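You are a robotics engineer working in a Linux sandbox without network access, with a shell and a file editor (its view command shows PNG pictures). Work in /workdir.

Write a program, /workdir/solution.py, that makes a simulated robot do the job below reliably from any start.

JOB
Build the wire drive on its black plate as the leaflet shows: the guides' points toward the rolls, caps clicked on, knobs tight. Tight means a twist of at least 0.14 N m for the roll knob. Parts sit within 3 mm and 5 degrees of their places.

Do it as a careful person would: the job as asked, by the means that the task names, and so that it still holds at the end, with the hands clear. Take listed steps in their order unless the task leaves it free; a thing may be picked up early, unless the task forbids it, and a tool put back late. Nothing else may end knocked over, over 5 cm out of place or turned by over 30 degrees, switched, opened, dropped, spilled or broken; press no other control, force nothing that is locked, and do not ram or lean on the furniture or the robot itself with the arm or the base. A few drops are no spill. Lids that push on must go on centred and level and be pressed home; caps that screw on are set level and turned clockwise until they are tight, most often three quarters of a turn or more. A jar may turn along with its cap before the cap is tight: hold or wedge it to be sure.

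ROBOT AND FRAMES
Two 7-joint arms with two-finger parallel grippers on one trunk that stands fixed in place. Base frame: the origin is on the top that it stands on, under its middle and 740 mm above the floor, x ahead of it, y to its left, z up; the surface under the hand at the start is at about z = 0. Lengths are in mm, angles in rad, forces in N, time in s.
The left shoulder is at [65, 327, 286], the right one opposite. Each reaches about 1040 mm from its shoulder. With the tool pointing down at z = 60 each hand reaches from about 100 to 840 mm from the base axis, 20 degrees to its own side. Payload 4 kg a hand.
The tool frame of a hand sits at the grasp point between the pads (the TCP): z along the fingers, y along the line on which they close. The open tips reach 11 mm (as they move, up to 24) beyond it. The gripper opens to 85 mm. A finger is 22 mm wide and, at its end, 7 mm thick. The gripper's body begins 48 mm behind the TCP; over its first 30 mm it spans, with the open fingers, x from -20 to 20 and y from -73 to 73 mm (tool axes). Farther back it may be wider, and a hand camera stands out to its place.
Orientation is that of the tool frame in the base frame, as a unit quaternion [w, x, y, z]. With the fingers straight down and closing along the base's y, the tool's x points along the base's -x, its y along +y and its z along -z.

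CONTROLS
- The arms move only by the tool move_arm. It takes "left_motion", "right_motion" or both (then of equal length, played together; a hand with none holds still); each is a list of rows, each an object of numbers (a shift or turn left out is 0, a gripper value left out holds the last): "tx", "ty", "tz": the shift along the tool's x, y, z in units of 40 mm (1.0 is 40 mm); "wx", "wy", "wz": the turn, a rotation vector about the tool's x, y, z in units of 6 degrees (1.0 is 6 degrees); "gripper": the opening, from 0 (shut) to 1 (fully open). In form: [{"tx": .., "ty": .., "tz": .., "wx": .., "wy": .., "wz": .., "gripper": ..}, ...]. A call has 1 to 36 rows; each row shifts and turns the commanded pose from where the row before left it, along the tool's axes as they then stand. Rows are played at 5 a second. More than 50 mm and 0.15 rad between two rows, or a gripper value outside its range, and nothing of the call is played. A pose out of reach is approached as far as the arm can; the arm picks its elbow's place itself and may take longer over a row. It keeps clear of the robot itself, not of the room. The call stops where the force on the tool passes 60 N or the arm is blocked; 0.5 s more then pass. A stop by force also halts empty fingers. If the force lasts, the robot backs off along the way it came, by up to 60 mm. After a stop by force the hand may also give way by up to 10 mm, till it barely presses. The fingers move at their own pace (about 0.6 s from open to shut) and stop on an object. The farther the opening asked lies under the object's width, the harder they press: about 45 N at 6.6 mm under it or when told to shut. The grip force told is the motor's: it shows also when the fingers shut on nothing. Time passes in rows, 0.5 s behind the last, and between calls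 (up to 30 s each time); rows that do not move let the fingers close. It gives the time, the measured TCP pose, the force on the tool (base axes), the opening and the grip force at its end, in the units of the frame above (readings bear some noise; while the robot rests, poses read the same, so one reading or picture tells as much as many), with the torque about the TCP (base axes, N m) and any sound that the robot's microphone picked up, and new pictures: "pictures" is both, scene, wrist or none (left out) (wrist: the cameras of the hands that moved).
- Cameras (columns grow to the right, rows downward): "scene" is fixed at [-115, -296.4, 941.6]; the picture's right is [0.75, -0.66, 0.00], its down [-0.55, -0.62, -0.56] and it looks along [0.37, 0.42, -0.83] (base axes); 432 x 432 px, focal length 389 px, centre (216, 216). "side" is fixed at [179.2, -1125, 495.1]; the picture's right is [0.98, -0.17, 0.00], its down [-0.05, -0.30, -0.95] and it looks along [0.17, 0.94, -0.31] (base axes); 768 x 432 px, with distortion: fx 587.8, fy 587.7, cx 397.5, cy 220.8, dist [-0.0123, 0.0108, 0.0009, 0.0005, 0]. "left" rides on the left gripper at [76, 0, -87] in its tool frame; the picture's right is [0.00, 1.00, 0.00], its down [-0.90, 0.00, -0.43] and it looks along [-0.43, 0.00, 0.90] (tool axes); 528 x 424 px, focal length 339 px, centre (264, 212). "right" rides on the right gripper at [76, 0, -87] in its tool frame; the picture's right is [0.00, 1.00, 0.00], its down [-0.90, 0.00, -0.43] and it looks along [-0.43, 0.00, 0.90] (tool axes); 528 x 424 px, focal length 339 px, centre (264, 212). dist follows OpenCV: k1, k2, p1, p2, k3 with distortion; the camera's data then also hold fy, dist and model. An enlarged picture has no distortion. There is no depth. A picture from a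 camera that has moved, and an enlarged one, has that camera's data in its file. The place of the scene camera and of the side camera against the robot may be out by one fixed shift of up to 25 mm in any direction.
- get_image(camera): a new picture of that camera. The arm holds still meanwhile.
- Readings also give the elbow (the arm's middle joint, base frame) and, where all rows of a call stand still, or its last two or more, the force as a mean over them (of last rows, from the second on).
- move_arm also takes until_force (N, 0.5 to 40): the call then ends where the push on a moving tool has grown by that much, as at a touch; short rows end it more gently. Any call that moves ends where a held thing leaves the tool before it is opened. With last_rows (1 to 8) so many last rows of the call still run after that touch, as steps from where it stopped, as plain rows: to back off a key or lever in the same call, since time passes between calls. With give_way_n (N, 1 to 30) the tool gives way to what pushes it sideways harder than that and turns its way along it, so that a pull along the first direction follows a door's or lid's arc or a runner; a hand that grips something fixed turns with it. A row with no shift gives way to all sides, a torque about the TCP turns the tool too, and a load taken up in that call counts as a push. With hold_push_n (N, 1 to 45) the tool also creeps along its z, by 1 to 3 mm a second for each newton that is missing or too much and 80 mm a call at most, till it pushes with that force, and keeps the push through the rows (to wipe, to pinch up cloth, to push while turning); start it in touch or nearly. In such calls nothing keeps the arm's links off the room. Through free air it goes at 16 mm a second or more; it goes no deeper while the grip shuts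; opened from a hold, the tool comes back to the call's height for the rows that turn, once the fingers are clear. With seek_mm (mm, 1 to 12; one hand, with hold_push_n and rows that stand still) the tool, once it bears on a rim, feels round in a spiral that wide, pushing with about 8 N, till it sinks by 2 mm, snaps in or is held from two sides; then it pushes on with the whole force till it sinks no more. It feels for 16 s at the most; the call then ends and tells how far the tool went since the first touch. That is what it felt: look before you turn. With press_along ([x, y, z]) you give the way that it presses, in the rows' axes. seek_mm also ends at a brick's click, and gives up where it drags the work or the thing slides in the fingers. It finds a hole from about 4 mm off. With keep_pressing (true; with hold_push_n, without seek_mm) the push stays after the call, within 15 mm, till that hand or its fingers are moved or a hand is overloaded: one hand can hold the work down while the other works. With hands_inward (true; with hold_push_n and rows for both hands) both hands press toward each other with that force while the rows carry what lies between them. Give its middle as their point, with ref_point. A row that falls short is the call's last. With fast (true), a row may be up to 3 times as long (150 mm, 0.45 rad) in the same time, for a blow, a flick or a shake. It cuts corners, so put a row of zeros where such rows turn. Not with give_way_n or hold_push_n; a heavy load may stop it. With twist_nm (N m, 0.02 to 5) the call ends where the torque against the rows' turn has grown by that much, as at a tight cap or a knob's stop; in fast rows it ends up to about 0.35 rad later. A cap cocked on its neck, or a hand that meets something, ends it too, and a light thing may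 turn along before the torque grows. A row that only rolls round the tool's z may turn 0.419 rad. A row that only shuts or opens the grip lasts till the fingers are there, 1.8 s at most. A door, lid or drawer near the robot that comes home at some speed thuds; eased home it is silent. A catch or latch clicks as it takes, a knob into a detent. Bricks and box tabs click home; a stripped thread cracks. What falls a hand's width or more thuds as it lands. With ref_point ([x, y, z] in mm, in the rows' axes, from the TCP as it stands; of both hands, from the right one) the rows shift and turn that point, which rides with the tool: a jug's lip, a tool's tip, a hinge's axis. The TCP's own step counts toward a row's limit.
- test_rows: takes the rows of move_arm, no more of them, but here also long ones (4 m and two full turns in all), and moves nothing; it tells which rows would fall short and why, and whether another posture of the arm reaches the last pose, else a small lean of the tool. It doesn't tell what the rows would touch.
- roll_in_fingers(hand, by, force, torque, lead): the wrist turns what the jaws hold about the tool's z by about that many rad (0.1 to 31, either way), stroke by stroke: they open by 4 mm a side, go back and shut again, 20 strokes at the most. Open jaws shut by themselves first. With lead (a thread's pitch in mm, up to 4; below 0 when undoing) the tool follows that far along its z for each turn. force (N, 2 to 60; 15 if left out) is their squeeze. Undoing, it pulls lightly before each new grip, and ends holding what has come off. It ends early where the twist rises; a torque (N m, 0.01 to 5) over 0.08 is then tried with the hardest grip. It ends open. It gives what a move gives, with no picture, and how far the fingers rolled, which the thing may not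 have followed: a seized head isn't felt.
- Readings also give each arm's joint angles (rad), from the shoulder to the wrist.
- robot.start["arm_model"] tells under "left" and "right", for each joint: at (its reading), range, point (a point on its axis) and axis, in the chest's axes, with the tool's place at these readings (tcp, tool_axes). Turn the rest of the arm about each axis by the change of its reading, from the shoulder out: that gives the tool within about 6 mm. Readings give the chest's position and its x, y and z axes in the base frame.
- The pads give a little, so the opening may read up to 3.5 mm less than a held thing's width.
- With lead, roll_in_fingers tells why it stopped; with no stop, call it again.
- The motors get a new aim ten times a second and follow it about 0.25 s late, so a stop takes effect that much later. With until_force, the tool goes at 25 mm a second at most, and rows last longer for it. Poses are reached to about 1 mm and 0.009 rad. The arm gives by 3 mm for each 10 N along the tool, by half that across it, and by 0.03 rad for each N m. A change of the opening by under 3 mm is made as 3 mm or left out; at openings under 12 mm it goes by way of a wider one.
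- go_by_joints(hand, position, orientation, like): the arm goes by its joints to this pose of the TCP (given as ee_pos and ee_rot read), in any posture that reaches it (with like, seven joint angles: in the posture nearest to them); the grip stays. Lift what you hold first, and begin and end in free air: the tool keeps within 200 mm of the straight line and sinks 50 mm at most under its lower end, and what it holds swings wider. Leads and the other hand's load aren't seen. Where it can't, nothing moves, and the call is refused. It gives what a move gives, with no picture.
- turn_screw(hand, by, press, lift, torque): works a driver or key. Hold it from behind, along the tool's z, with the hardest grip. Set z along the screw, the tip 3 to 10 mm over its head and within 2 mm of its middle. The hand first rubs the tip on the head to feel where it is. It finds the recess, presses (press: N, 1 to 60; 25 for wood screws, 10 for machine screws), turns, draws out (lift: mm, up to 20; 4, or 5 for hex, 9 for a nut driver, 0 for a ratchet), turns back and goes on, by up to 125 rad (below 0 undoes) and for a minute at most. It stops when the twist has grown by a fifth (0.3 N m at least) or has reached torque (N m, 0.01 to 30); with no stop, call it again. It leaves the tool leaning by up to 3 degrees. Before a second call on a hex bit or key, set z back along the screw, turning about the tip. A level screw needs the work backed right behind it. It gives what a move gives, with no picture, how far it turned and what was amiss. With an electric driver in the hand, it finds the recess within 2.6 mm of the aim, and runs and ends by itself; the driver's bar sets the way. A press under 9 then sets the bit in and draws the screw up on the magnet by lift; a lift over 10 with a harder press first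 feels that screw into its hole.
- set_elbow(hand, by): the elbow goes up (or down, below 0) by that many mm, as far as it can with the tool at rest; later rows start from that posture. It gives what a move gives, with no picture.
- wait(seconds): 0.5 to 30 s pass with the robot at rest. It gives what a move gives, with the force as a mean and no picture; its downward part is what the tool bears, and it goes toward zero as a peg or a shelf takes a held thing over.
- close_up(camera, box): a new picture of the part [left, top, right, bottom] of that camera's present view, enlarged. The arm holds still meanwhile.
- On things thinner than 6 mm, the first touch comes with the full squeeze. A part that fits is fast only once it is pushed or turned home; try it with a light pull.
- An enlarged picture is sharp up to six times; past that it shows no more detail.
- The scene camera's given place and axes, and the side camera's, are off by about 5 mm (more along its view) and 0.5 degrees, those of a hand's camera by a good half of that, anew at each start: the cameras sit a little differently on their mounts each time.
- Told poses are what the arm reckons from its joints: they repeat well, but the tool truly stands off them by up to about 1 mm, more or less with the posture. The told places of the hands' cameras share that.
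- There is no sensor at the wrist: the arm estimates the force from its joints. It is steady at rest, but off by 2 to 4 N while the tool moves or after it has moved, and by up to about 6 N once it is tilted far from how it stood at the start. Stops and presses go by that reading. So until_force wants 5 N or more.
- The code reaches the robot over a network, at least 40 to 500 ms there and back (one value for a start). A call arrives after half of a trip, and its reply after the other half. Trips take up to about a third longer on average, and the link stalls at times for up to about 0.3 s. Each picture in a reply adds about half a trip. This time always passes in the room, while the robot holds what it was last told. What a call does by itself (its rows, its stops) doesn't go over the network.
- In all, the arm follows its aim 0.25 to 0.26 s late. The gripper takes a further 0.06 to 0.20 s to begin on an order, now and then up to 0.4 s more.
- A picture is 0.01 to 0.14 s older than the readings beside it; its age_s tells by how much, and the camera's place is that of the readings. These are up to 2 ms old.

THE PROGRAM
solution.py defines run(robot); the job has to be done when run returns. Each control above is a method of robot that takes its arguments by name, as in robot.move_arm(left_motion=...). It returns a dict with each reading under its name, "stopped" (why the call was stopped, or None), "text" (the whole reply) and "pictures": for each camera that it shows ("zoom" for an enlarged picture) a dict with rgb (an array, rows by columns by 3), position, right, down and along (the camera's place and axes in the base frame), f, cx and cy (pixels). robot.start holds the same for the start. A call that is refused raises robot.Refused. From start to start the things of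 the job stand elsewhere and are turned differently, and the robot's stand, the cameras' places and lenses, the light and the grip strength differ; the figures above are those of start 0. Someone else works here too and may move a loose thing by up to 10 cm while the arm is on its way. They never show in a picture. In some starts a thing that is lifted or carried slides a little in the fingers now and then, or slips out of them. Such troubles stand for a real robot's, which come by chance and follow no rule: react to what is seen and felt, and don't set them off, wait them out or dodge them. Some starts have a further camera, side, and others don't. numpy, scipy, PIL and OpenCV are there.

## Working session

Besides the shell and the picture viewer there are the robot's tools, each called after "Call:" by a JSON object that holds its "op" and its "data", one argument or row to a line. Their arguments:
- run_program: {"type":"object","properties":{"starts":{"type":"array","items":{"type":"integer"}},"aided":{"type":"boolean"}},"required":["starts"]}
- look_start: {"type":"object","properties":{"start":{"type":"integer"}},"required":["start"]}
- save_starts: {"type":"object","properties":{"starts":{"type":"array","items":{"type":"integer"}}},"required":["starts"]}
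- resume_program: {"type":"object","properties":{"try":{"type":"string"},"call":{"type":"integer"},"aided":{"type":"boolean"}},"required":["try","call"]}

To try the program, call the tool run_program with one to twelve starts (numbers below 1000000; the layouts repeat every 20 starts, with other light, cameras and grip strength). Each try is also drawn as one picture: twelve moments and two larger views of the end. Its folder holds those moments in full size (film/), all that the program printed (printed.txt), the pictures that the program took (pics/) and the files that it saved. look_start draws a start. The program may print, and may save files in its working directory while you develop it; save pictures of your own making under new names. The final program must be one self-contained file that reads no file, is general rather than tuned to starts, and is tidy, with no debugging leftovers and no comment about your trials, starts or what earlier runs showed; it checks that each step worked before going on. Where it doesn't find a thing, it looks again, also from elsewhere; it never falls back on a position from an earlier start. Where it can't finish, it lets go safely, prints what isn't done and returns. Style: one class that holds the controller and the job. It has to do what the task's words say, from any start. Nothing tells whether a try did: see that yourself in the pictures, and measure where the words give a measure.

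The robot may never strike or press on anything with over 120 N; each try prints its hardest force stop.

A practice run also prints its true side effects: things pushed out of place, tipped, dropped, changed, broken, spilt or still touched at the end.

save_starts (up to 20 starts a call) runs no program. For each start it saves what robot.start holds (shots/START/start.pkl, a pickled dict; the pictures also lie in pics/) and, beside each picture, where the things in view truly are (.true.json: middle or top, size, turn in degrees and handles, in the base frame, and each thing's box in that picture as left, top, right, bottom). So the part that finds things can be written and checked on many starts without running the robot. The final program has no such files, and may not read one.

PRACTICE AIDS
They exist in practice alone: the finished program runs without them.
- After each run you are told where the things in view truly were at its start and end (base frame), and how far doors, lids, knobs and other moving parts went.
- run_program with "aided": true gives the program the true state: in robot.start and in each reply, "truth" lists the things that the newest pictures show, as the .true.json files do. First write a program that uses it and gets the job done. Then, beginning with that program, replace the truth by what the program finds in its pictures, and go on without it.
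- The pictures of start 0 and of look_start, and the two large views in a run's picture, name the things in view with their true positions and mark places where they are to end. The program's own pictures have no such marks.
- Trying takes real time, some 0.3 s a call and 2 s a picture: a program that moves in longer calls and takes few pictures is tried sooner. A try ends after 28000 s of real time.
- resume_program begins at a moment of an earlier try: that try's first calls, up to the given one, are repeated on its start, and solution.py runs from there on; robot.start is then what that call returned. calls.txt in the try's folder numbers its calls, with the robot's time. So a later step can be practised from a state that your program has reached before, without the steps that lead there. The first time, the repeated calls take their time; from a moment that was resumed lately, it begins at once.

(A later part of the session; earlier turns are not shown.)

```bash
cd /workdir && cat src/b_vision.py
```

```text
# ---------------------------------------------------------------- pictures

def camera_axes(picture):
    return Rotation.from_matrix(np.array([picture["right"], picture["down"], picture["along"]]).T).as_matrix()


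def project(view, points):
    """The pixels at which these points show."""
    local = (np.asarray(points, float) - view.origin) @ view.axes
    return view.centre + view.f * local[..., :2] / np.maximum(local[..., 2:], 1.0)


def cast(view, pixels, height):
    """Where the rays through these pixels meet the level plane at this height."""
    flat = (np.asarray(pixels, float) - view.centre) / view.f
    rays = np.concatenate([flat, np.ones(flat.shape[:-1] + (1,))], -1) @ view.axes.T
    return view.origin + rays * (height - view.origin[2]) / np.minimum(rays[..., 2:], -0.05)


def remounted(view, mount):
    """The view with its camera shifted (mm) and turned (rad) in its own axes."""
    return SimpleNamespace(**{**vars(view), "origin": view.origin + view.axes @ mount[:3],
                              "axes": view.axes @ Rotation.from_rotvec(mount[3:]).as_matrix()})


def reframed(view, origin, axes):
    """The view in the frame that has this origin and these axes."""
    return SimpleNamespace(**{**vars(view), "origin": (view.origin - origin) @ axes, "axes": axes.T @ view.axes})


def lookup(image, pixels):
    """The image's values at these pixels, zero outside of it."""
    u, v = np.floor(pixels[..., 0]).astype(int), np.floor(pixels[..., 1]).astype(int)
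    inside = (u >= 0) & (u < image.shape[1]) & (v >= 0) & (v < image.shape[0])
    values = image[np.where(inside, v, 0), np.where(inside, u, 0)]
    return values * (inside if image.ndim == 2 else inside[..., None])


def shadow_of(view, *solids):
    """Mask of the pixels that convex solids, given by their corners, cover."""
    mask = np.zeros(view.rgb.shape[:2], np.uint8)
    for corners in solids:
        if ((corners - view.origin) @ view.axes[:, 2]).max() > 10:
            pixels = np.clip(project(view, corners) - 0.5, -3e4, 3e4)
            cv2.fillConvexPoly(mask, cv2.convexHull(np.round(pixels * 8).astype(np.int32)), 1, shift=3)
    return mask > 0


def grown(mask, pixels):
    size = 2 * max(1, int(round(pixels))) + 1
    return cv2.dilate(mask.astype(np.uint8), cv2.getStructuringElement(cv2.MORPH_ELLIPSE, (size, size))) > 0


def colour_masks(view):
    """Sorts the pixels by colour, against the table top's colour in this very picture."""
    log = np.log(cv2.GaussianBlur(view.rgb.astype(np.float32), (0, 0), 0.7) + 8)
    warm, tan, light = log[..., 0] - log[..., 1], log[..., 1] - log[..., 2], log.mean(2)
    table = (tan > 0.16) & (tan < 0.6) & (warm > -0.03) & (warm < 0.33) & (light > 4.1)
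    if table.sum() < 500:
        table = np.ones_like(table)
    for spread in (0.15, 0.08):
        near = np.hypot(warm - np.median(warm[table]), tan - np.median(tan[table])) < spread
        table = table & near if (table & near).any() else table
    warm, tan, light = (x - np.median(x[table]) for x in (warm, tan, light))
    golden = (abs(warm) < 0.28) & (tan > 0.11)
    masks = {
        "table": (np.hypot(warm, tan) < 0.095) & (light > -0.9),
        "green": (warm < -0.35) & (tan > -0.15),
        "blue": (warm < -0.12) & (tan < -0.42),
        "red": (warm > 0.35) & (tan < 0.05 + 0.25 * warm),
        "orange": (warm > 0.28) & (tan > 0.05 + 0.25 * warm),
        "yellow": golden & (tan > 0.42 - 0.35 * light),
        "brass": golden & (tan < 0.42 - 0.35 * light),
    }
    vivid = masks["green"] | masks["blue"] | masks["red"]
    halo = grown(cv2.morphologyEx(vivid.astype(np.uint8), cv2.MORPH_OPEN, np.ones((3, 3))), 2)
    grey = ((tan < -0.075) | (light < -0.9)) & (abs(warm + 0.07) < 0.25) & (tan < 0.25) & ~halo
    gleam = cv2.morphologyEx(light, cv2.MORPH_TOPHAT, np.ones((45, 45))) * (grey & (light > -0.2))
    white = gleam > np.maximum(0.13, 0.4 * ndimage.maximum_filter(gleam, 35))
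    slope = np.linalg.norm([cv2.Sobel(log, -1, *order) / 8 for order in ((1, 0), (0, 1))], axis=(0, 3))
    return SimpleNamespace(light=light, slope=slope, grey=grey, white=white, **masks)


def blobs(mask):
    """The mask's patches, with their holes filled."""
    solid = ndimage.binary_fill_holes(cv2.morphologyEx(mask.astype(np.uint8), cv2.MORPH_CLOSE, np.ones((3, 3))))
    solid = cv2.morphologyEx(solid.astype(np.uint8), cv2.MORPH_OPEN, np.ones((3, 3)))
    count, labels, stats, _ = cv2.connectedComponentsWithStats(solid, connectivity=4)
    return [labels == label for label in range(1, count) if stats[label, cv2.CC_STAT_AREA] > 40]


def middle_of(mask):
    moments = cv2.moments(mask.astype(np.uint8), True)
    return np.array([moments["m10"], moments["m01"]]) / max(moments["m00"], 1) + 0.5


def outline_of(view, name, spot):
    """The pixels that show a standing part's colour."""
    if name == "middle guide":  # only its top is white: its sides mirror the table
        return shadow_of(view, cylinder_corners(spot + 40.5 * UP, 7.4, 1.5))
    return shadow_of(view, *(cylinder_corners(spot, *cylinder) for cylinder in KINDS[name].body))


def match_part(view, blob, name):
    """Where a part of this kind would stand to give this patch, and how well it would (0 to 1)."""
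    colours, middle = view.colours, middle_of(blob)
    spot = cast(view, middle, 0.4 * KINDS[name].body[-1][1]) * [1, 1, 0]
    scale = scale_at(view, spot)
    for _ in range(3):
        outline = outline_of(view, name, spot)
        seen = outline & ~view.hidden
        if not seen.any():
            return spot, 0.0
        spot = spot + cast(view, middle, 0) - cast(view, middle_of(seen), 0)
    rim = grown(outline, 9 * scale) & ~grown(outline, 3 * scale) & ~view.hidden
    whole_border = grown(blob, 1) & grown(~blob, 1)
    border = whole_border & ~grown(view.hidden, 2)
    light, brass = np.median(colours.light[blob]), colours.brass & (name in GUIDES)
    points = brass[shadow_of(view, cylinder_corners(spot + 14 * UP, 20, 6))].sum() / scale ** 2
    telling = {"knob": light < -0.6, "roll gear": light > -1.3, "middle guide": 5 < points < 220}.get(name, True)
    if not (telling and rim.any() and border.any()) or np.percentile(colours.slope[border], 35) < 0.03:
        return spot, 0.0
    overlap, around = (blob & seen).sum() / (blob | seen).sum(), (colours.table | brass)[rim].mean()
    return spot, overlap * min(1.0, around / 0.7) * (border.sum() / whole_border.sum()) ** 0.5


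def stands_out(view, blob, scale):
    """Whether a patch, whatever its shape, is a thing of its own on the table."""
    rim = grown(blob, 10 * scale) & ~grown(blob, 5 * scale) & ~view.hidden
    sharp = np.percentile(view.colours.slope[grown(blob, 1) & grown(~blob, 1)], 50) > 0.05
    apart = view.hidden[grown(blob, 2) & ~blob].mean() < 0.38 and view.colours.table[rim].sum() > 0.75 * rim.sum()
    return sharp and apart and blob.sum() > 150 * scale ** 2


def loose_parts(view, sought):
    """The parts on the table in a view: (kind, spot, score) for each; the kind that is sought may lie any way up."""
    found, best = [], []
    for colour in sorted({kind.colour for kind in KINDS.values()}):
        names = [name for name in KINDS if KINDS[name].colour == colour]
        for blob, name in itertools.product(blobs(getattr(view.colours, colour) & ~view.hidden), names):
            middle = cast(view, middle_of(blob), 12) * [1, 1, 0]
            scale, far = scale_at(view, middle), np.linalg.norm((middle - view.origin)[:2])
            if view.origin[2] > 0.75 * far and 90 < blob.sum() / scale ** 2 < 4500:
                spot, score = match_part(view, blob, name)
                if name == sought and score < 0.72 and stands_out(view, blob, scale):
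                    spot, score = middle, max(score, 0.51)
                found.append((name, spot, score))
    for name, spot, score in sorted(found, key=lambda candidate: -candidate[2]):
        if score > 0.5 and all(np.linalg.norm(spot - other[1]) > 28 for other in best):
            best.append((name, spot, score))
    return best


def find_plate(views):
    """The plate's rough frame, from its dark top and white arrow, or None."""
    step = 2.0
    xs, ys = np.arange(40, 720, step), np.arange(-480, 480, step)
    grid = np.stack([*np.meshgrid(xs, ys), np.full((len(ys), len(xs)), PLATE_TOP)], -1)
    dark, seen, light = (np.zeros(grid.shape[:2], np.float32) for _ in range(3))
    for view in views:
        pixels, free = project(view, grid), ~view.fingers
        dark += lookup(view.colours.grey & (view.colours.light < -0.25) & free, pixels)
        light += lookup(view.colours.light * free, pixels)
        seen += lookup(free, pixels)
    evidence, light = (2 * dark - seen) / np.maximum(seen, 1), light / np.maximum(seen, 1)
    local = np.stack(np.meshgrid(*[np.arange(-75, 76) * step] * 2), -1)
    best = (0.0, None)
    for yaw in range(0, 180, 2):
        outside = (abs(local @ turned("z", yaw)[:2, :2]) - [100, 70]).max(-1)
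        inner, rim = outside < 0, (outside > 0) & (outside < 22)
        match = cv2.filter2D(evidence, -1, (inner / inner.sum() - rim / rim.sum()).astype(np.float32))
        row, column = np.unravel_index(match.argmax(), match.shape)
        if match[row, column] > best[0]:
            best = (match[row, column], (xs[column], ys[row], yaw))
    if best[0] < 0.7:
        return None
    x, y, yaw = best[1]
    light = ndimage.maximum_filter(light, 5)
    arrow = np.array([(u, ARROW[0][1]) for u in range(44, 76, 2)])

    def arrow_light(angle):
        return lookup(light, (arrow @ turned("z", angle)[:2, :2].T + [x - xs[0], y - ys[0]]) / step + 0.5).mean()

    return np.array([x, y, PLATE_TOP, wrapped(max((yaw, yaw + 180), key=arrow_light))])


def find_leaflet(views, plate):
    """The leaflet's frame: origin in the middle of its lower edge, y away from its reader."""
    half, back, top = LEAFLET
    slope = np.array([0, back, top]) / np.hypot(back, top)
    paper = [(u, 0, 0) + slope * s for u in np.linspace(4 - half, half - 4, 30) for s in (3, 6)]
    paper += [(u * (half - 4), 0, 0) + slope * s for u in (-1, 1) for s in range(15, 200, 15)]
    table = [(u, -v, 0) for u in np.linspace(-half, half, 30) for v in (4, 9)]
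    table += [(u * (half + 6), 0, 0) + slope * s for u in (-1, 1) for s in range(0, 50, 4)]
    maps = []
    for view in views:
        white = view.colours.grey & (view.colours.light > -0.3)
        contrast = (white.astype(np.float32) - view.colours.table) * ~view.fingers
        maps.append(cv2.GaussianBlur(contrast, (0, 0), 1.5))
    points, signs = np.array(paper + table), np.r_[np.ones(len(paper)), -np.ones(len(table))]
    best = np.array([*placed(plate, [0, 165, 0])[:2], plate[3]])
    for steps, counts in (((7, 14, 2.5), (11, 7, 6)), ((2, 3, 0.6), (4, 5, 4))):
        shifts = np.array(list(itertools.product(*(np.arange(-n, n + 1) * s for s, n in zip(steps[:2], counts)))))
        options = []
        for yaw in best[2] + np.arange(-counts[2], counts[2] + 1) * steps[2]:
            spots = points @ turned("z", yaw).T + np.c_[best[:2] + shifts, np.zeros(len(shifts))][:, None]
            score = sum(lookup(m, project(view, spots)) @ signs for m, view in zip(maps, views))
            options.append((score.max(), *(best[:2] + shifts[score.argmax()]), yaw))
        best = np.array(max(options)[1:])
    return np.array([*best[:2], 0.0, best[2]])


# ------------------------------------------------- fitting edges to pictures
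# An edge model takes the camera's place in the thing's own frame and gives
# points on the edges that show from there, with the edges' directions.

def line(start, end, count, trim=0.12):
    start, end = np.array(start, float), np.array(end, float)
    points = start + np.linspace(trim, 1 - trim, count)[:, None] * (end - start)
    return points, np.tile(unit(end - start), (count, 1))


def polygon(corners, z, counts, trim=0.12):
    ends = zip(corners, [*corners[1:], corners[0]], itertools.cycle(counts))
    return [line((*a, z), (*b, z), count, trim) for a, b, count in ends]


def arc(radius, z, count, middle=0.0, span=360.0):
    angles = np.radians(middle + span * ((np.arange(count) + 0.5) / count - 0.5))
    c, s, zero = np.cos(angles), np.sin(angles), np.zeros(count)
    return np.c_[radius * c, radius * s, zero + z], np.c_[-s, c, zero]


def lip(radius, z, bevel, count, eye):
    """A top's chamfered edge (bevel below 0 in a bore): the chamfer's middle where it shows."""
    points, directions = arc(1.0, 0.0, count)
    shown = 0.25 + 0.25 * np.sign(bevel) * points @ unit(eye * [1, 1, 0])
    return points * (radius + shown * bevel)[:, None] + np.outer(z - shown * abs(bevel), UP), directions


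def rounded(edge, radius, eye):
    """The outline of a rod of this radius round an edge that runs anticlockwise."""
    points, directions = edge
    return points + radius * unit(np.cross(directions, eye - points)), directions


def flanks(radius, low, high, eye, count):
    """The two straight sides of an upright cylinder."""
    spread = np.degrees(np.arccos(min(1.0, radius / max(np.linalg.norm(eye[:2]), 1e-6))))
    feet = [turned("z", heading(eye) + side * spread)[:, 0] * radius for side in (-1, 1)]
    return [line(foot + low * UP, foot + high * UP, count) for foot in feet]


def plate_edges(eye):
    """The plate's arrow and its rounded rim."""
    edges = polygon(ARROW, 0.3, (6, 2, 10, 2, 10, 2, 6), 0.25)
    corners = [(95.9, -65.9), (95.9, 65.9), (-95.9, 65.9), (-95.9, -65.9)]
    for points, directions in polygon(corners, -3.8, (22, 30), 0.04):
        facing = np.cross(directions[0], UP) @ (eye - points[0]) > 0
        edges.append(rounded((points - facing * 4.55 * UP, directions), 4.1, eye))
    return edges


def block_edges(name, eye):
    """The edges of a guide's block, which are rounded by 1 mm, but for the stretches that its brass may hide."""
    half, edges = np.array([KINDS[name].width / 2, KINDS[name].width / 2 - 1, 20]), []
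    for k, *signs in itertools.product(range(3), (1, -1), (1, -1)):
        along, *faces = np.roll(np.eye(3), -k, 0) * np.c_[[1, *signs]]
        middle = 21 * UP + sum(faces) * half
        facing = [(eye - middle) @ face > 0 for face in faces]
        points, directions = line(middle - along * half, middle + along * half, 20 if k == 2 else 12, 0.05)
        outward = unit(sum(faces) if all(facing) else np.cross(along, eye - middle))
        clear = abs(points[:, 2] - 17.5) > 7
        if middle[2] < 20 and eye[2] > 1:
            clear = (abs((points - middle) @ along) > 0.65 * half[k]) & (middle[0] >= 0)
        if any(facing) and not (all(facing) and k == 2):
            edges.append((points[clear] + outward * np.sign(outward @ sum(faces)), directions[clear]))
    return edges


def brass_edges(name, eye):
    """The flanks of a guide's brass cones, and the rim where one leaves the block."""
    aside, edges = unit(np.cross([1, 0, 0], eye - 17 * UP)), []
    for cone in GUIDES[name]:
        start, root = cone[0]
        if eye[0] * np.sign(start) > -25:
< truncated 99 characters > in (1, -1)]
        if eye[0] * np.sign(start) > 25 and abs(start) < 10:
            points, directions = arc(root, start, 10, heading((eye - 17 * UP)[1:]), 120)
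            edges.append((np.roll(points, 1, 1) + 17 * UP, np.roll(directions, 1, 1)))
    return edges


def whole_edges(name, eye):
    """A part's edges together with those of a guide's brass."""
    return part_edges(name, eye) + (brass_edges(name, eye) if name in GUIDES else [])


def round_edges(name, eye):
    """The rims and sides of a round part from any side: what its body doesn't hide, evenly spread as they show."""
    body, bore, edges, low = KINDS[name].body, BORES.get(name), [], 0
    for radius, top in body:
        edges += [arc(radius - 0.3, z, int(6 * radius)) for z in (low, top) if z in (0, top)]
        edges += flanks(radius, low, top, eye, top - low)
        low = top
    for z in (0,) if name == "cap" else (0, low):
        edges += [arc(bore, z, 60)] if bore else polygon(SQUARE, z, (12,))
    if name.endswith("gear"):  # wherever the teeth stand, they give lines along the rim and toward the axis
        (radius, top), outward = body[0], arc(1.0, 0, 70)[0]
        edges += [(outward * (radius - 1.4) + z * UP, outward) for z in (0, top)]
        edges += [(outward * radius + z * UP, 0 * outward + UP) for z in (2.5, 7.5)]
    points, directions = (np.vstack(column) for column in zip(*edges))
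    rays = unit(eye - points)
    x, y, z = (points[:, None] + rays[:, None] * np.arange(1.0, 45, 2)[:, None]).T
    hidden = np.any([(np.hypot(x, y) < radius - 0.4) & (z > 0) & (z < top) for radius, top in body], axis=(0, 1))
    cells = np.round(rays[~hidden] @ null_space([eye]) * np.linalg.norm(eye) / 1.5)
    spread = np.unique(cells, axis=0, return_index=True)[1]
    return [(points[~hidden][spread], directions[~hidden][spread])]


def fallen_edges(name, rest, eye):
    """The edges of a part that has fallen over."""
    axes = turned("y", rest.tilt) @ turned("z", rest.twist)
    edges = (whole_edges if name in GUIDES else round_edges)(name, (eye - rest.foot) @ axes)
    return [(points @ axes.T + rest.foot, directions @ axes.T) for points, directions in edges]


def part_edges(name, eye):
    """The edges that show best on an upright part: its rims, its bore and its sides."""
    near = heading(eye)
    if name.endswith("gear"):
        bore = polygon(SQUARE, 24, (14,)) if name == "drive gear" else [lip(BORES[name], 24, -0.5, 50, eye)]
        return [*bore, lip(10.48, 24, 0.5, 40, eye), *flanks(11, 12, 23, eye, 6)]
    if name.endswith("roll"):
        return [lip(19.53, 13, 0.5, 60, eye), lip(11.8, 13, -0.5, 40, eye), arc(20, 0.5, 20, near, 120)]
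    if name == "cap":
        return [rounded(arc(11.3, 12.8, 44, near + 180, 190), 2.2, eye), arc(13.4, 0.2, 36, near, 150)]
    if name == "knob":
        return [arc(3.3, 27.7, 30), arc(12.05, 27.6, 50), arc(13.9, 0.4, 26, near, 140)]
    return block_edges(name, eye)


def pose_axes(pose):
    """The axes of a thing's pose (x, y, z, yaw, tilt about x, tilt about y)."""
    return turned("x", pose[4]) @ turned("y", pose[5]) @ turned("z", pose[3])


def edge_points(view, model, pose):
    edges = model((view.origin - pose[:3]) @ pose_axes(pose))
    return tuple(np.vstack(column) for column in zip(*edges))


def traced(view, edges, pose):
    """The pixels of a thing's edge points, and the edges' normals there."""
    axes = pose_axes(pose)
    pixels = project(view, edges[0] @ axes.T + pose[:3])
    along = unit(project(view, (edges[0] + 0.1 * edges[1]) @ axes.T + pose[:3]) - pixels)
    return pixels, np.c_[-along[:, 1], along[:, 0]]


def scale_at(view, point):
    """Pixels for each mm at this point."""
    return view.f / ((point[:3] - view.origin) @ view.axes[:, 2])


def smoothed(view, pixels):
    return cv2.GaussianBlur(np.log(view.rgb.astype(np.float32) + 14), (0, 0), max(pixels, 0.7))


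def nearest_edges(image, pixels, normals, reach):
    """How far along each normal the clearest edge lies, and how clear it is."""
    offsets = np.linspace(-reach, reach, 41)
    samples = (pixels[:, None] + normals[:, None] * offsets[:, None] - 0.5).astype(np.float32)
    profile = cv2.remap(image, samples[..., 0], samples[..., 1], cv2.INTER_LINEAR, borderMode=cv2.BORDER_REPLICATE)
    gap = int(np.clip(round(10 / reach), 1, 5))
    slope = np.linalg.norm(profile[:, 2 * gap:] - profile[:, :-2 * gap], axis=2) / (gap * reach / 10)
    offsets = offsets[gap:-gap]
    peak = (slope * np.exp(-0.5 * (offsets / reach) ** 2)).argmax(1)
    height = slope[np.arange(len(peak)), peak]
    crest = np.maximum(slope - 0.8 * height[:, None], 0) * (abs(offsets - offsets[peak, None]) < 0.4 * reach)
    inside = ((pixels > 3) & (pixels < np.array(image.shape[1::-1]) - 3)).all(1)
    height = height * inside * (peak > 0) * (peak < len(offsets) - 1)
    return (crest * offsets).sum(1) / (crest.sum(1) + 1e-9), height


def fit_edges(views, model, guess, spread, reaches, blur):
    """Fits a thing's pose to its edges in the views.

    guess and spread hold the pose's six numbers and may go on with six for the
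    camera's mount; a spread of zero holds a number fixed. Gives the numbers and the
    share of the edge points in sight that the pictures bear out.
    """
    guess, spread = (np.r_[x, np.zeros(12 - len(x))] for x in (guess, spread))
    free, state = np.flatnonzero(spread), guess.copy()
    images = [smoothed(view, blur * scale_at(view, guess)) for view in views]

    def misfit(numbers, matches):
        return np.concatenate([((traced(remounted(view, numbers[6:]), edges, numbers)[0] - found) * normals).sum(1)
                               / scale for view, edges, found, normals, scale in matches])

    for reach in reaches:
        matches, weights, in_sight = [], [], 0
        for view, image in zip(views, images):
            seen_from, scale = remounted(view, state[6:]), scale_at(view, state)
            edges = edge_points(seen_from, model, state)
            pixels, normals = traced(seen_from, edges, state)
            offsets, clear = nearest_edges(image, pixels, normals, max(reach * scale, 2.0))
            visible = lookup(~view.fingers, pixels)
            in_sight += visible.sum()
            clear = clear * max(1.0, blur * scale) * visible
            matches.append((view, edges, pixels + normals * offsets[:, None], normals, scale))
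            weights.append(np.where(clear > 0.025, clear / (clear + 0.05), 0))
        weights, noise = np.concatenate(weights), reach / 4
        for _ in range(3):
            errors = misfit(state, matches)
            slopes = np.stack([(misfit(state + np.eye(12)[k] * spread[k] * 1e-3, matches) - errors) * 1e3
                               for k in free], 1)
            trust = weights / (1 + (errors / noise) ** 2) / (4 * noise) ** 2
            pull = slopes.T @ (trust * errors) + (state - guess)[free] / spread[free]
            state[free] -= spread[free] * np.linalg.solve(slopes.T * trust @ slopes + np.eye(len(free)), pull)
    borne_out = (abs(misfit(state, matches)) < 0.45) & (weights > 0)
    return state, borne_out.sum() / max(in_sight, 0.3 * len(weights))


def level_grid(reach, step):
    """Level shifts, about step apart, up to reach in x and y."""
    ranges = [np.linspace(-limit, limit, 2 * int(limit / step) + 1) for limit in reach]
    return np.array(list(itertools.product(*ranges, [0])))


def edge_strengths(view, model, poses, shifts):
    """For each pose and shift: how clear an edge (0 to 1) the picture has along each of a thing's edge points."""
    scale = scale_at(view, poses[0])
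    image = smoothed(view, 0.45 * scale)
    dx, dy = (cv2.Sobel(image, -1, *order) * ~view.fingers[..., None] * scale / 8 for order in ((1, 0), (0, 1)))
    tensor = np.stack([(dx * dx).sum(2), (dx * dy).sum(2), (dy * dy).sum(2)], -1)
    for pose in poses:
        edges = edge_points(view, model, pose)
        normals = traced(view, edges, pose)[1]
        values = lookup(tensor, project(view, edges[0] @ pose_axes(pose).T + pose[:3] + shifts[:, None]))
        across = np.maximum((values * np.c_[normals[:, 0] ** 2, 2 * normals.prod(1), normals[:, 1] ** 2]).sum(-1), 0)
        along = np.maximum(values[..., 0] + values[..., 2] - across, 0)
        strength = np.maximum(np.sqrt(across) - np.sqrt(along), 0)
        yield strength / (strength + 0.15)


def clearness(view, model, pose, reach):
    """How clear (0 to 1) a thing's edges show at this pose, or up to reach beside it."""
    return next(edge_strengths(view, model, [pose], level_grid((reach, reach), 0.3))).mean(1).max()


def search_edges(view, model, poses, reach, step=0.6):
    """The pose, of these shifted level by up to reach, that lays a thing's edges best on the picture."""
    shifts = level_grid(reach, step)
    scores = np.array([strengths.mean(1) for strengths in edge_strengths(view, model, poses, shifts)])
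    pose, shift = np.unravel_index(scores.argmax(), scores.shape)
    return poses[pose] + np.r_[shifts[shift], 0, 0, 0]


def find_on_plate(views, name, plate):
    """The spot on the plate where the views show a loose part, standing or lying, or None."""
    spots, scores = placed(plate, level_grid((100, 70), 1.5)), []
    for tilt, period in ((0, KINDS[name].period), (90, 360)):
        model = partial(fallen_edges, name, leaning_rest(name, tilt)._replace(twist=tilt))
        poses = [np.r_[plate[:3], yaw, 0, 0] for yaw in range(0, period or 1, 12)]
        scores.append([[(clear - 0.2).sum(1) for clear in edge_strengths(view, model, poses, spots - plate[:3])]
                       for view in views])
    scores = np.maximum(np.hstack(scores), 0).sum(0).max(0)
    best = spots[scores.argmax()]
    return best if scores.max() > 1.3 * scores[np.linalg.norm(spots - best, axis=1) > 20].max() + 12 else None


def fit_part(view, model, guess, spread):
    """Fits a part's pose to an enlarged picture."""
    pose, share = fit_edges([view], model, guess, spread, (1.5, 0.9, 0.6, 0.6), 0.15)
    return pose[:6], share


def measure_standing(view, name, spot):
    """The pose of a part that stands near this spot, and the share of its edges that show."""
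    model, period = partial(whole_edges, name), KINDS[name].period
    poses = [np.r_[spot, yaw, 0, 0] for yaw in range(0, period or 1, 6)]
    pose, share = fit_part(view, model, search_edges(view, model, poses, (15, 15)), [2, 2, 0.5, 5 * (period > 0)])
    if name == "cap":  # upside down, it has the same outline but shows its bore
        share *= clearness(view, lambda eye: [arc(BORES[name], 15, 30)], pose, 1.8) < 0.3
    return pose, share


def measure_fallen(view, name, spot):
    """The pose of a guide that lies near this spot, how it rests, and the share of its edges that show."""
    poses, options = [np.r_[spot, yaw, 0, 0] for yaw in range(0, 360, 6)], []
    for rest in fallen_rests(name):
        model = partial(fallen_edges, name, rest)
        pose, share = fit_part(view, model, search_edges(view, model, poses, (15, 15), 0.9), [2, 2, 0.5, 5])
        options.append((pose, rest, share))
    return max(options, key=lambda option: option[2])


def measure_tumbled(view, name, spot):
    """The pose of a round part near this spot, whichever way up it is, how it rests, and how much speaks for it."""
    options = []
    for tilt in (0, 30, 45, 60, 75, 90) + (() if name.endswith("roll") else (105, 120, 135, 150, 180)):
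        rest, loose = leaning_rest(name, tilt), 5 * (tilt % 180 > 0)
        model = partial(fallen_edges, name, rest)
        poses = [np.r_[spot, yaw, 0, 0] for yaw in range(0, 360 if loose else 90, 8)]
        guess = search_edges(view, model, poses, (15, 15), 0.9)
        pose, share = fit_edges([view], model, guess, [2, 2, 4, 5, loose, loose], (2.2, 1.5, 0.9, 0.6, 0.6), 0.15)
        evidence = (next(edge_strengths(view, model, [pose], np.zeros((1, 3)))) - 0.1).sum() * share
        axis, foot = (pose_axes(pose) @ vector for vector in (turned("y", tilt)[:, 2], rest.foot))
        if loose:
            pose[3], tilt = heading(axis), np.degrees(np.arccos(axis[2]))
        rest = Rest(tilt, 0.0, (foot + (pose[2] - spot[2]) * UP) @ turned("z", pose[3]))
        options.append((pose[:6], rest, evidence * (1 if abs(wrapped(tilt, 90)) < 6 else 0.85)))
    return max(options, key=lambda option: option[2])


def identify(view, name, spot):
    """The kind, pose and rest of the part near this spot, which was taken for this kind, or None."""
    alike = [other for other in KINDS if KINDS[other].colour == KINDS[name].colour]
    name, pose, share = max(((name, *measure_standing(view, name, spot)) for name in alike), key=lambda r: r[2])
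    if name in GUIDES and share < 0.85:
        *fallen, fallen_share = measure_fallen(view, name, spot)
        if fallen_share > max(share + 0.08, 0.75):
            return name, *fallen
    elif share < 0.8:
        other, *tumbled, evidence = max(((name, *measure_tumbled(view, name, spot)) for name in alike),
                                        key=lambda r: r[3])
        if evidence > (14 if other.endswith("gear") else 28) and (tumbled[1].tilt > 20 or share < 0.62):
            return other, *tumbled
    return (name, pose, STANDING) if share > (0.75 if name in GUIDES else 0.62) else None


def measure_held(view, name, gripped):
    """The pose of a part in the fingers, in a view in the upright hand's frame: as gripped, slid down or tipped."""
    model, twist, up = partial(whole_edges, name), 4 * (name == "drive gear"), pose_axes(gripped)[:, 2]
    pose, share = fit_part(view, model, gripped, [1, 1, 0.3, twist, 0, 0.3])
    lower = [gripped - np.r_[drop * up, 0, 0, 0] for drop in np.arange(1.5, 15, 0.75)]
    slid, slid_share = fit_part(view, model, search_edges(view, model, lower, (0, 0.6)), [0.15, 0.5, 2, twist, 0, 1])
    stayed = abs(pose[0] - gripped[0]) < 1.2 and share > slid_share - 0.15
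    if not stayed and share < slid_share + 0.15:
        pose, share = slid, slid_share
    if share < 0.7:
        pivot = (KINDS[name].tips[0] + 5) * up
        askew = [gripped + np.r_[pivot - turned("y", tilt) @ pivot, 0, 0, tilt] for tilt in range(-36, 37, 3)]
        tipped = fit_part(view, model, search_edges(view, model, askew, (6, 0.6)), [1, 0.5, 1.5, twist, 0, 3])
        if tipped[1] > max(share + 0.15, 0.75):
            return tipped
    return pose, share


def measure_at_home(view, name, foot, yaw):
    """The pose of a part that should sit on this spot, and the share of its edges that show."""
    model = partial(part_edges, name)
    guess = search_edges(view, model, [np.r_[foot, yaw, 0, 0]], (1.8, 1.8))
    pose, share = fit_part(view, model, guess, [1, 1, 0.7, 3 * (KINDS[name].period > 0)])
    if KINDS[name].period == 360:  # turned about, a guide's block looks the same but its brass doesn't
        brass = partial(brass_edges, name)
        share *= clearness(view, brass, pose, 0.6) > clearness(view, brass, pose + [0, 0, 0, 180, 0, 0], 0.6)
    return pose, share
```

```bash
cd /workdir && sed -n 1,420p src/c_job.py
```

```text
# ------------------------------------------------------------------ the job

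class WireDriveBuilder:
    """The robot, what is known of the table, and the steps of the job.

    A step that fails raises RuntimeError with the reason.
    """

    def __init__(self, robot):
        self.robot = robot
        self.reading = robot.start
        self.plate = self.leaflet = None  # frames (x, y, z, yaw)
        self.loose = []                   # the parts seen on the table
        self.duds = []                    # the spots where a closer look found no part
        self.sought = None                # the kind that has gone astray, and may lie any way up
        self.barred = []                  # (hand, pose) where taking a part or putting it down has failed
        self.built = []                   # the places that are filled
        self.hand = None                  # the hand at work; the other one is parked
        self.hold = None
        self.unsettled = None             # the place on which a part may have been left, not home
        self.sounds = ""                  # what was heard while the latest part went in
        self.mount = {hand: np.zeros(6) for hand in SIDES}
        self.camera = {}                  # each hand camera's axes in the tool's frame
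        self.lever = {}                   # and its place from the TCP, in its own axes
        for hand in SIDES:
            picture, (at, axes) = robot.start["pictures"][hand], self.tool(hand)
            self.camera[hand] = axes.T @ camera_axes(picture)
            self.lever[hand] = (picture["position"] - at) @ camera_axes(picture)

    # ---- readings

    def tool(self, hand=None):
        """The TCP and the tool's axes."""
        at, rotation = (self.reading[f"{hand or self.hand}_ee_{key}"] for key in ("pos", "rot"))
        return np.array(at, float), Rotation.from_quat(np.roll(rotation, -1)).as_matrix()

    def pose(self):
        """The working hand's pose; the last joint tells how its yaw is wound."""
        at, axes = self.tool()
        yaw = heading(axes[:, 1]) - 90
        pose = Pose(at, yaw, heading((turned("z", -yaw) @ -axes[:, 2])[[2, 0]]))
        winding = 180 - np.degrees(self.reading[self.hand + "_joint angles"][6])
        wound = heading(wrist_of(self.hand, pose)) + SIDES[self.hand] * winding
        return pose._replace(yaw=wound + wrapped(yaw - wound))

    def opening(self):
        return self.reading[self.hand + "_width"]

    # ---- room to move

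    def fittings(self):
        """What stands on the plate, as upright cylinders (foot, radius, height): parts, bare shafts and sockets."""
        for place in PLACES:
            foot, body = placed(self.plate, place.foot), KINDS[place.kind].body
            if place in self.built:
                yield from ((foot, *cylinder) for cylinder in body)
            elif place.foot[2] == 0:
                yield foot, body[0][0] + 3 if place.kind in GUIDES else 6, place.entry

    def distances(self, points, skip=None):
        """How far each point is from the nearest thing on the table."""
        things = list(self.fittings())
        for part in self.loose:
            kind = KINDS[part.name]
            bulk = 23 if part.name in GUIDES else 2 * kind.reach if part.rest.tilt else 0
            if part is not skip:
                things += [(part.spot, *cylinder) for cylinder in (*kind.body, (kind.reach, bulk))]
        posts = np.array([*ROBOT_POSTS, *((x, y, radius, z + top) for (x, y, z), radius, top in things)])
        aside = [np.hypot(points[:, :1] - posts[:, 0], points[:, 1:2] - posts[:, 1]) - posts[:, 2]]
        above = [points[:, 2:] - posts[:, 3]]
        local = (points - self.plate[:3]) @ turned("z", self.plate[3])
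        aside.append((abs(local) - HOUSING[1])[:, :2].max(1, keepdims=True))
        above.append(local[:, 2:] - HOUSING[1][2])
        radius, level, end = MOTOR
        aside.append(abs(local[:, 1:2]) - end + 60 * (local[:, 1:2] < 0))
        above.append(np.hypot(local[:, :1], np.maximum(local[:, 2:] - level, 0)) - radius)
        half, back, top = LEAFLET
        x, y, z = ((points - self.leaflet[:3]) @ turned("z", self.leaflet[3])).T[..., None]
        aside.append(np.maximum(abs(x) - half, y - 1.45 * back) - 3)
        above.append(np.maximum((z * back - y * top) / np.hypot(back, top), z - top) - 3)
        aside, above = np.hstack(aside), np.hstack(above)
        outside = np.hypot(np.maximum(aside, 0), np.maximum(above, 0))
        return (outside + np.minimum(np.maximum(aside, above), 0)).min(1)

    def room(self, poses, opening, skip=None, laden=False):
        """The least gap that the hand, and if laden its part, leaves at any of these poses."""
        balls = hand_balls(opening)
        if laden:
            reach = KINDS[self.hold.name].reach
            up = tool_axes(0, self.hold.lean)[2]
            rim = cylinder_corners(np.zeros(3), reach - 5, 0)[::2] @ tool_axes(0, self.hold.lean)
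            balls = np.vstack([balls, np.c_[self.hold.foot + rim + 5 * up, np.full(len(rim), 5)]])
        centres = np.vstack([pose.at + balls[:, :3] @ tool_axes(pose.yaw, pose.lean).T for pose in poses])
        behind_leaflet = self.leaflet[0] + 1.6 * LEAFLET[1] - centres[:, 0]
        gaps = np.min([self.distances(centres, skip), centres[:, 2] + 12, behind_leaflet], axis=0)
        return (gaps - np.tile(balls[:, 3], len(poses))).min()

    def slack(self, hand, pose):
        """How easily a hand gets down to this pose; below zero if it can't, or has failed there before."""
        if any(hand == failed and much_the_same(pose, other) for failed, other in self.barred):
            return -1.0
        return min(ease(hand, pose), ease(hand, raised(pose, HOVER)))

    # ---- moving

    def rows(self, path):
        """The rows of move_arm that lead along a path from where the hand is."""
        at, axes = self.tool()
        rows = []
        for pose in path:
            goal = tool_axes(pose.yaw, pose.lean)
            step = np.r_[(pose.at - at) @ axes / 40, Rotation.from_matrix(axes.T @ goal).as_rotvec(degrees=True) / 6]
            rows.append(dict(zip(("tx", "ty", "tz", "wx", "wy", "wz"), step.tolist())))
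            at, axes = pose.at, goal
        return rows

    def play(self, rows, **options):
        self.reading = self.robot.move_arm(**{self.hand + "_motion": rows}, **options)
        self.sounds += self.reading.get("heard") or ""

    def follow(self, path, **options):
        """Plays a path and lets the arm settle; tells whether it got to the end."""
        for first in range(0, len(path), 34):
            self.play(self.rows(path[first:first + 34]) + [{"tz": 0}] * 2, **options)
            if self.reading["stopped"] or "out of reach" in self.reading["text"]:
                break
        return bool(path) and not self.reading["stopped"] and np.linalg.norm(self.tool()[0] - path[-1].at) < 8

    def glide(self, goal, **options):
        return self.follow(in_steps([self.pose(), goal]), **options)

    def creep(self, pose, start, end):
        """Goes in short rows from one height over a pose to another; tells whether nothing was in the way."""
        count = min(int(abs(end - start) / 0.8), 34)
        return self.follow([raised(pose, z) for z in np.linspace(start, end, count + 1)[1:]], until_force=5)

    def set_opening(self, width):
        self.play([{"gripper": float(np.clip(width / 85, 0, 1))}])

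    def raise_elbow(self):
        self.reading = self.robot.set_elbow(hand=self.hand, by=200)

    def by_joints(self, goal):
        """Goes by the joints and arrives with the elbow up; tells whether there was a way."""
        side, azimuth = SIDES[self.hand], heading(wrist_of(self.hand, goal))
        like = np.radians([-side * azimuth, 10, 0, 95, 0, 75, 180 - side * (goal.yaw - azimuth)])
        orientation = np.roll(Rotation.from_matrix(tool_axes(goal.yaw, goal.lean)).as_quat(), 1)
        try:
            self.reading = self.robot.go_by_joints(hand=self.hand, position=goal.at.tolist(),
                                                   orientation=orientation.tolist(), like=like.tolist())
        except self.robot.Refused:
            return False
        return True

    def swing(self, goal):
        """Goes high over the table to above the goal; tells whether there was a way."""
        if self.pose().at[2] < HIGH - 20:
            self.glide(lifted(self.hand, self.pose(), HIGH))
        goal = lifted(self.hand, goal, HIGH)
        arrived = self.by_joints(goal)
        if arrived or self.leaflet is None:
            return arrived
        self.follow(self.way_to(PARKED[self.hand]))  # with the upper arm upright, the shoulder can untwist
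        self.raise_elbow()
        self.by_joints(PARKED[self.hand])
        return self.by_joints(goal) or self.follow(self.way_to(goal))

    def way_to(self, goal):
        """The plainest route to the goal that keeps well clear of things, else the clearest; empty if none is clear."""
        start = self.pose()
        room = partial(self.room, opening=self.opening(), laden=self.hold is not None)
        wanted = min(15, room([start]) - 1, room([goal]) - 1)
        best, most = [], min(wanted, 0) - 2
        for path in routes(self.hand, start, goal):
            gap = room(in_between([start, *path]))
            if gap > most:
                best, most = path, gap
            if gap >= wanted:
                break
        return best

    def travel(self, goal):
        """Takes the hand through free air to the goal; tells whether it got there."""
        across = turned("z", heading(wrist_of(self.hand, self.pose())))[:, 1]
        if self.pose().at[2] > HIGH - 20:
            self.swing(goal)
        elif abs(across @ (self.reading[self.hand + "_elbow"] - SHOULDER[self.hand])) > 90:
            self.raise_elbow()
        way = self.way_to(goal)
        if self.follow(way):
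            return True
        if way and self.reading["stopped"]:
            return False
        self.swing(goal)
        return self.follow(self.way_to(goal))

    def park(self):
        return self.swing(PARKED[self.hand])

    def use(self, hand):
        if hand != self.hand and not self.park():
            raise RuntimeError(f"the {self.hand} hand can't get out of the way")
        self.hand = hand

    # ---- looking

    def view_of(self, picture):
        """A picture with its camera's corrected place and a mask of the fingers."""
        at, tool = self.tool()
        axes = camera_axes(picture)
        view = SimpleNamespace(rgb=picture["rgb"], origin=at + axes @ self.lever[self.hand], axes=axes,
                               f=picture["f"], centre=np.array([picture["cx"], picture["cy"]], float))
        view = remounted(view, self.mount[self.hand])
        view.fingers = shadow_of(view, *(solid @ tool.T + at for solid in finger_solids(self.opening() - 1.5)))
        return view

    def look(self):
        """A picture of the hand's camera; what it shows goes into the list of loose parts."""
        view = self.view_of(self.robot.get_image(camera=self.hand)["pictures"][self.hand])
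        view.fingers = grown(view.fingers, 2 if self.mount[self.hand].any() else 14)
        if self.hold:
            at, axes = self.tool()
            view.fingers |= shadow_of(view, held_corners(self.hold, 3) @ axes.T + at)
        view.colours = colour_masks(view)
        if self.leaflet is not None:
            self.take_stock(view)
        return view

    def zoom(self, view, point, span):
        """An enlarged picture, about span mm high, round this point of the present view."""
        size = np.array(view.rgb.shape[1::-1], float)
        half = size / np.clip(size[1] / (span * scale_at(view, point)), 1.2, 6) / 2
        middle = np.clip(project(view, point), half, size - half)
        box = np.r_[middle - half, middle + half].tolist()
        return self.view_of(self.robot.close_up(camera=self.hand, box=box)["pictures"]["zoom"])

    def view_pose(self, point, distance, yaw, lean):
        """The hand's pose that has this point straight ahead of its camera."""
        ahead = self.camera[self.hand] @ (self.lever[self.hand] + [0, 0, distance])
        return Pose(point - tool_axes(yaw, lean) @ ahead, yaw, lean)

    def hidden_in(self, view):
        """Mask of the pixels in which the work, the leaflet or the robot hides the table."""
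        half, back, top = LEAFLET
        radius, level, end = MOTOR
        motor = cylinder_corners(np.array([0, level, 0]), radius, end)[:, [0, 2, 1]]
        leaflet = [(x, y, z) for x in (-half, half) for y, z in ((0, 0), (back, top), (1.4 * back, 0))]
        solids = [placed(self.plate, box_corners(*HOUSING) * 1.02), placed(self.plate, motor),
                  placed(self.leaflet, leaflet)]
        for place in self.built:
            kind = KINDS[place.kind]
            solids.append(cylinder_corners(placed(self.plate, place.foot), kind.reach, kind.body[-1][1]))
        for x, y, radius, top in ROBOT_POSTS:
            solids.append(cylinder_corners(np.array([x, y, 0]), radius, min(top, view.origin[2] - 40)))
        hidden = view.fingers | grown(shadow_of(view, *solids), 2)
        hidden[[0, -1]] = hidden[:, [0, -1]] = True
        return hidden

    def take_stock(self, view):
        """Drops from the list the parts that a view shows to be gone, and adds those that it shows."""
        view.hidden = self.hidden_in(view)
        for part in list(self.loose):
            outline = outline_of(view, part.name, part.spot)
            if outline.any() and not view.hidden[outline].any():
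                zone = grown(outline, min(part.error * scale_at(view, part.spot), 30))
                if (view.hidden | ~view.colours.table)[zone].sum() < 0.2 * outline.sum():
                    self.forget(part)
        for name, foot, score in loose_parts(view, self.sought):
            misled = score < 0.75 and any(np.linalg.norm(foot - spot) < 25 for spot in self.duds)
            if misled or not (-70 < foot[0] < 760 and abs(foot[1]) < 720):
                continue
            error = 0.012 * np.linalg.norm(foot - view.origin) / score ** 3
            part = next((p for p in self.loose if np.linalg.norm(p.spot - foot) < 28), None)
            if part is None:
                part = new_part(name, foot, error)
                self.loose.append(part)
            elif error < part.error or np.linalg.norm(part.spot - foot) > error + part.error + 4:
                part.spot, part.error = foot, error
            part.votes[name] += 1 / error
            part.name = part.votes.most_common(1)[0][0]

    def forget(self, part):
        """Drops a part from the list, with whatever else is listed on its spot."""
        self.loose = [other for other in self.loose if np.linalg.norm(other.spot - part.spot) > 20]

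    def note(self, part):
        self.forget(part)
        self.loose.append(part)

    def scan(self, x, y, yaw):
        """A picture from high above this spot."""
        self.swing(self.view_pose(np.array([x, y, 0.0]), 460, yaw, 25))
        self.play([{"gripper": 1}] * 2)
        return self.look()

    def survey(self):
        """Finds the plate, the leaflet and the parts, and learns how the cameras sit."""
        for self.hand in SIDES:
            self.glide(raised(self.pose(), 70))
            self.park()
        views = {hand: [] for hand in SIDES}
        for spots in SCANS:
            for hand, side in reversed(SIDES.items()):
                self.use(hand)
                views[hand] += [self.scan(x, side * y, side * yaw) for x, y, yaw in spots]
            self.plate = find_plate(sum(views.values(), []))
            if self.plate is not None:
                break
        else:
            raise RuntimeError("the plate is nowhere to be seen")
        self.leaflet = find_leaflet(sum(views.values(), []), self.plate)
        for hand in SIDES:
            self.use(hand)
            self.calibrate()
        self.loose = []
        for hand in SIDES:
            for view in views[hand]:
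                self.take_stock(remounted(view, self.mount[hand]))

    def circle_plate(self):
        """Pictures of the plate from all sides."""
        views = []
        for yaw in yaws_for(self.hand, self.plate[:3], 90, self.plate[3] + 45)[::SIDES[self.hand]]:
            aside = 40 if len(views) % 2 else -40
            pose = Pose(self.plate[:3] + turned("z", yaw) @ [12, aside, 160], yaw, 0.0)
            if ease(self.hand, pose) > 0 and self.travel(pose):
                self.reading = self.robot.wait(seconds=0.5)
                views.append(self.look())
        if len(views) < 2:
            raise RuntimeError(f"the {self.hand} hand can't get round the plate")
        return views

    def calibrate(self):
        """Sees the plate from all sides, which tells its place apart from the camera's mount."""
        views = self.circle_plate()
        spread = [10, 10, 0, 5, 0, 0, 3, 3, 3, 0.01, 0.01, 0.01]
        state, share = fit_edges(views, plate_edges, self.plate, spread, (9, 6, 4, 2.5, 1.5, 1), 0.2)
        if share < 0.45:
            raise RuntimeError("the plate doesn't look as it should")
        self.plate, self.mount[self.hand] = state[:4], state[6:]

    # ---- picking up

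    def in_sight(self, part, hand, pose):
        """Whether nothing stands between a part and the camera of a hand at this pose."""
        eye = pose.at + tool_axes(pose.yaw, pose.lean) @ self.camera[hand] @ self.lever[hand]
        rim = part.spot + KINDS[part.name].reach * unit((eye - part.spot) * [1, 1, 0])
        return self.distances(np.linspace(rim, eye, 16)[1:8], part).min() > 0

    def grip_at(self, part, hand, yaw, lean):
        """The grip on a part from this side, or None; where room is short, it opens less and takes it higher up."""
        kind, (tilt, twist), options = KINDS[part.name], attitude(part, yaw), []
        width, heights = kind.width + 2 * (part.name in GUIDES and abs(wrapped(twist, 180)) > 45), kind.tips
        if part.rest.tilt and part.name not in GUIDES:
            radius, top = max(kind.body, key=lambda cylinder: cylinder[0] ** 2 * cylinder[1])
            width, heights = 2 * radius, [top / 2 - 6] * 2
        for tips, play in zip(heights, (10, 5)):
            pose = grip_pose(on_axis(part, tips + 6) - 6 * UP, width, yaw, lean)
            slack = self.slack(hand, pose)
            if slack < 0:
                break
            room = self.room([raised(pose, z) for z in (0, 15, 35, HOVER)], width + play, part)
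            merit = 7 * min(room, 2.5) + min(room, 9) + min(slack, 60) / 15 - 1.2 * (10 - play) - part.error / 10
            merit -= np.linalg.norm(wrist_of(hand, pose)[:2]) / 400 + 8 * (lean != 0) + 3 * (lean < 0) + abs(lean) / 5
            merit -= min(abs(yaw - self.pose().yaw), 60) / 60 if hand == self.hand else 1
            merit -= abs(wrapped(lean - tilt) - np.clip(wrapped(lean - tilt), *STEEPEST))
            merit -= 4 * (part.yaw is None and not self.in_sight(part, hand, raised(pose, HOVER)))
            if room > -2:
                options.append(Grip(merit, part, hand, pose, width, width + play))
            if room > 2.5:
                break
        return best_of(options)

    def grip_on(self, part, hands=SIDES):
        """The best grip on a part, or None; the hand leans only where it has to."""
        step, first, best = 15, 0, None
        if part.name in GUIDES and part.yaw is not None:
            step, first = 180 if part.rest.tilt else 90, part.yaw
        elif part.rest.tilt % 180:
            step, first = 180, part.yaw
        for lean in LEANS:
            best = best_of([best] + [self.grip_at(part, hand, yaw, lean) for hand in hands
                                     for yaw in yaws_for(hand, part.spot, step, first)])
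            if best and best.merit > 19:
                break
        return best

    def inspect(self, part):
        """Measures the part under the hand; tells whether there is one."""
        part.error = max(part.error, 15)
        view = self.look()
        close = self.zoom(view, part.spot + KINDS[part.name].body[-1][1] / 2 * UP, 2 * KINDS[part.name].reach + 22)
        found = identify(close, part.name, part.spot)
        self.forget(part)
        if found is None:
            self.duds.append(part.spot)
            return False
        part.name, pose, part.rest = found
        part.spot, part.yaw = np.r_[pose[:2], part.spot[2]], pose[3]
        part.votes, part.error = Counter({part.name: 10}), 0.5
        self.note(part)
        return True

    def best_grip(self, name):
        """The best grip on a part of this kind: on the plate, on the table, or one that may have been misnamed."""
        named = [part for part in self.loose if part.name == name]
        alike = [part for part in self.loose if part.yaw is None and KINDS[part.name].colour == KINDS[name].colour]
        in_the_way = [part for part in named if part.spot[2] > PLATE_TOP / 2]
        return next(filter(None, (best_of(map(self.grip_on, parts)) for parts in (in_the_way, named, alike))), None)

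    def approach(self, grip):
        """Brings the open hand over the part."""
        self.use(grip.hand)
        if abs(self.opening() - grip.opening) > 3:
            self.set_opening(grip.opening)
        if not self.travel(raised(grip.pose, HOVER)):
            self.barred.append((grip.hand, grip.pose))
            raise RuntimeError(f"the {grip.hand} hand can't get to the {grip.part.name} that way")
```

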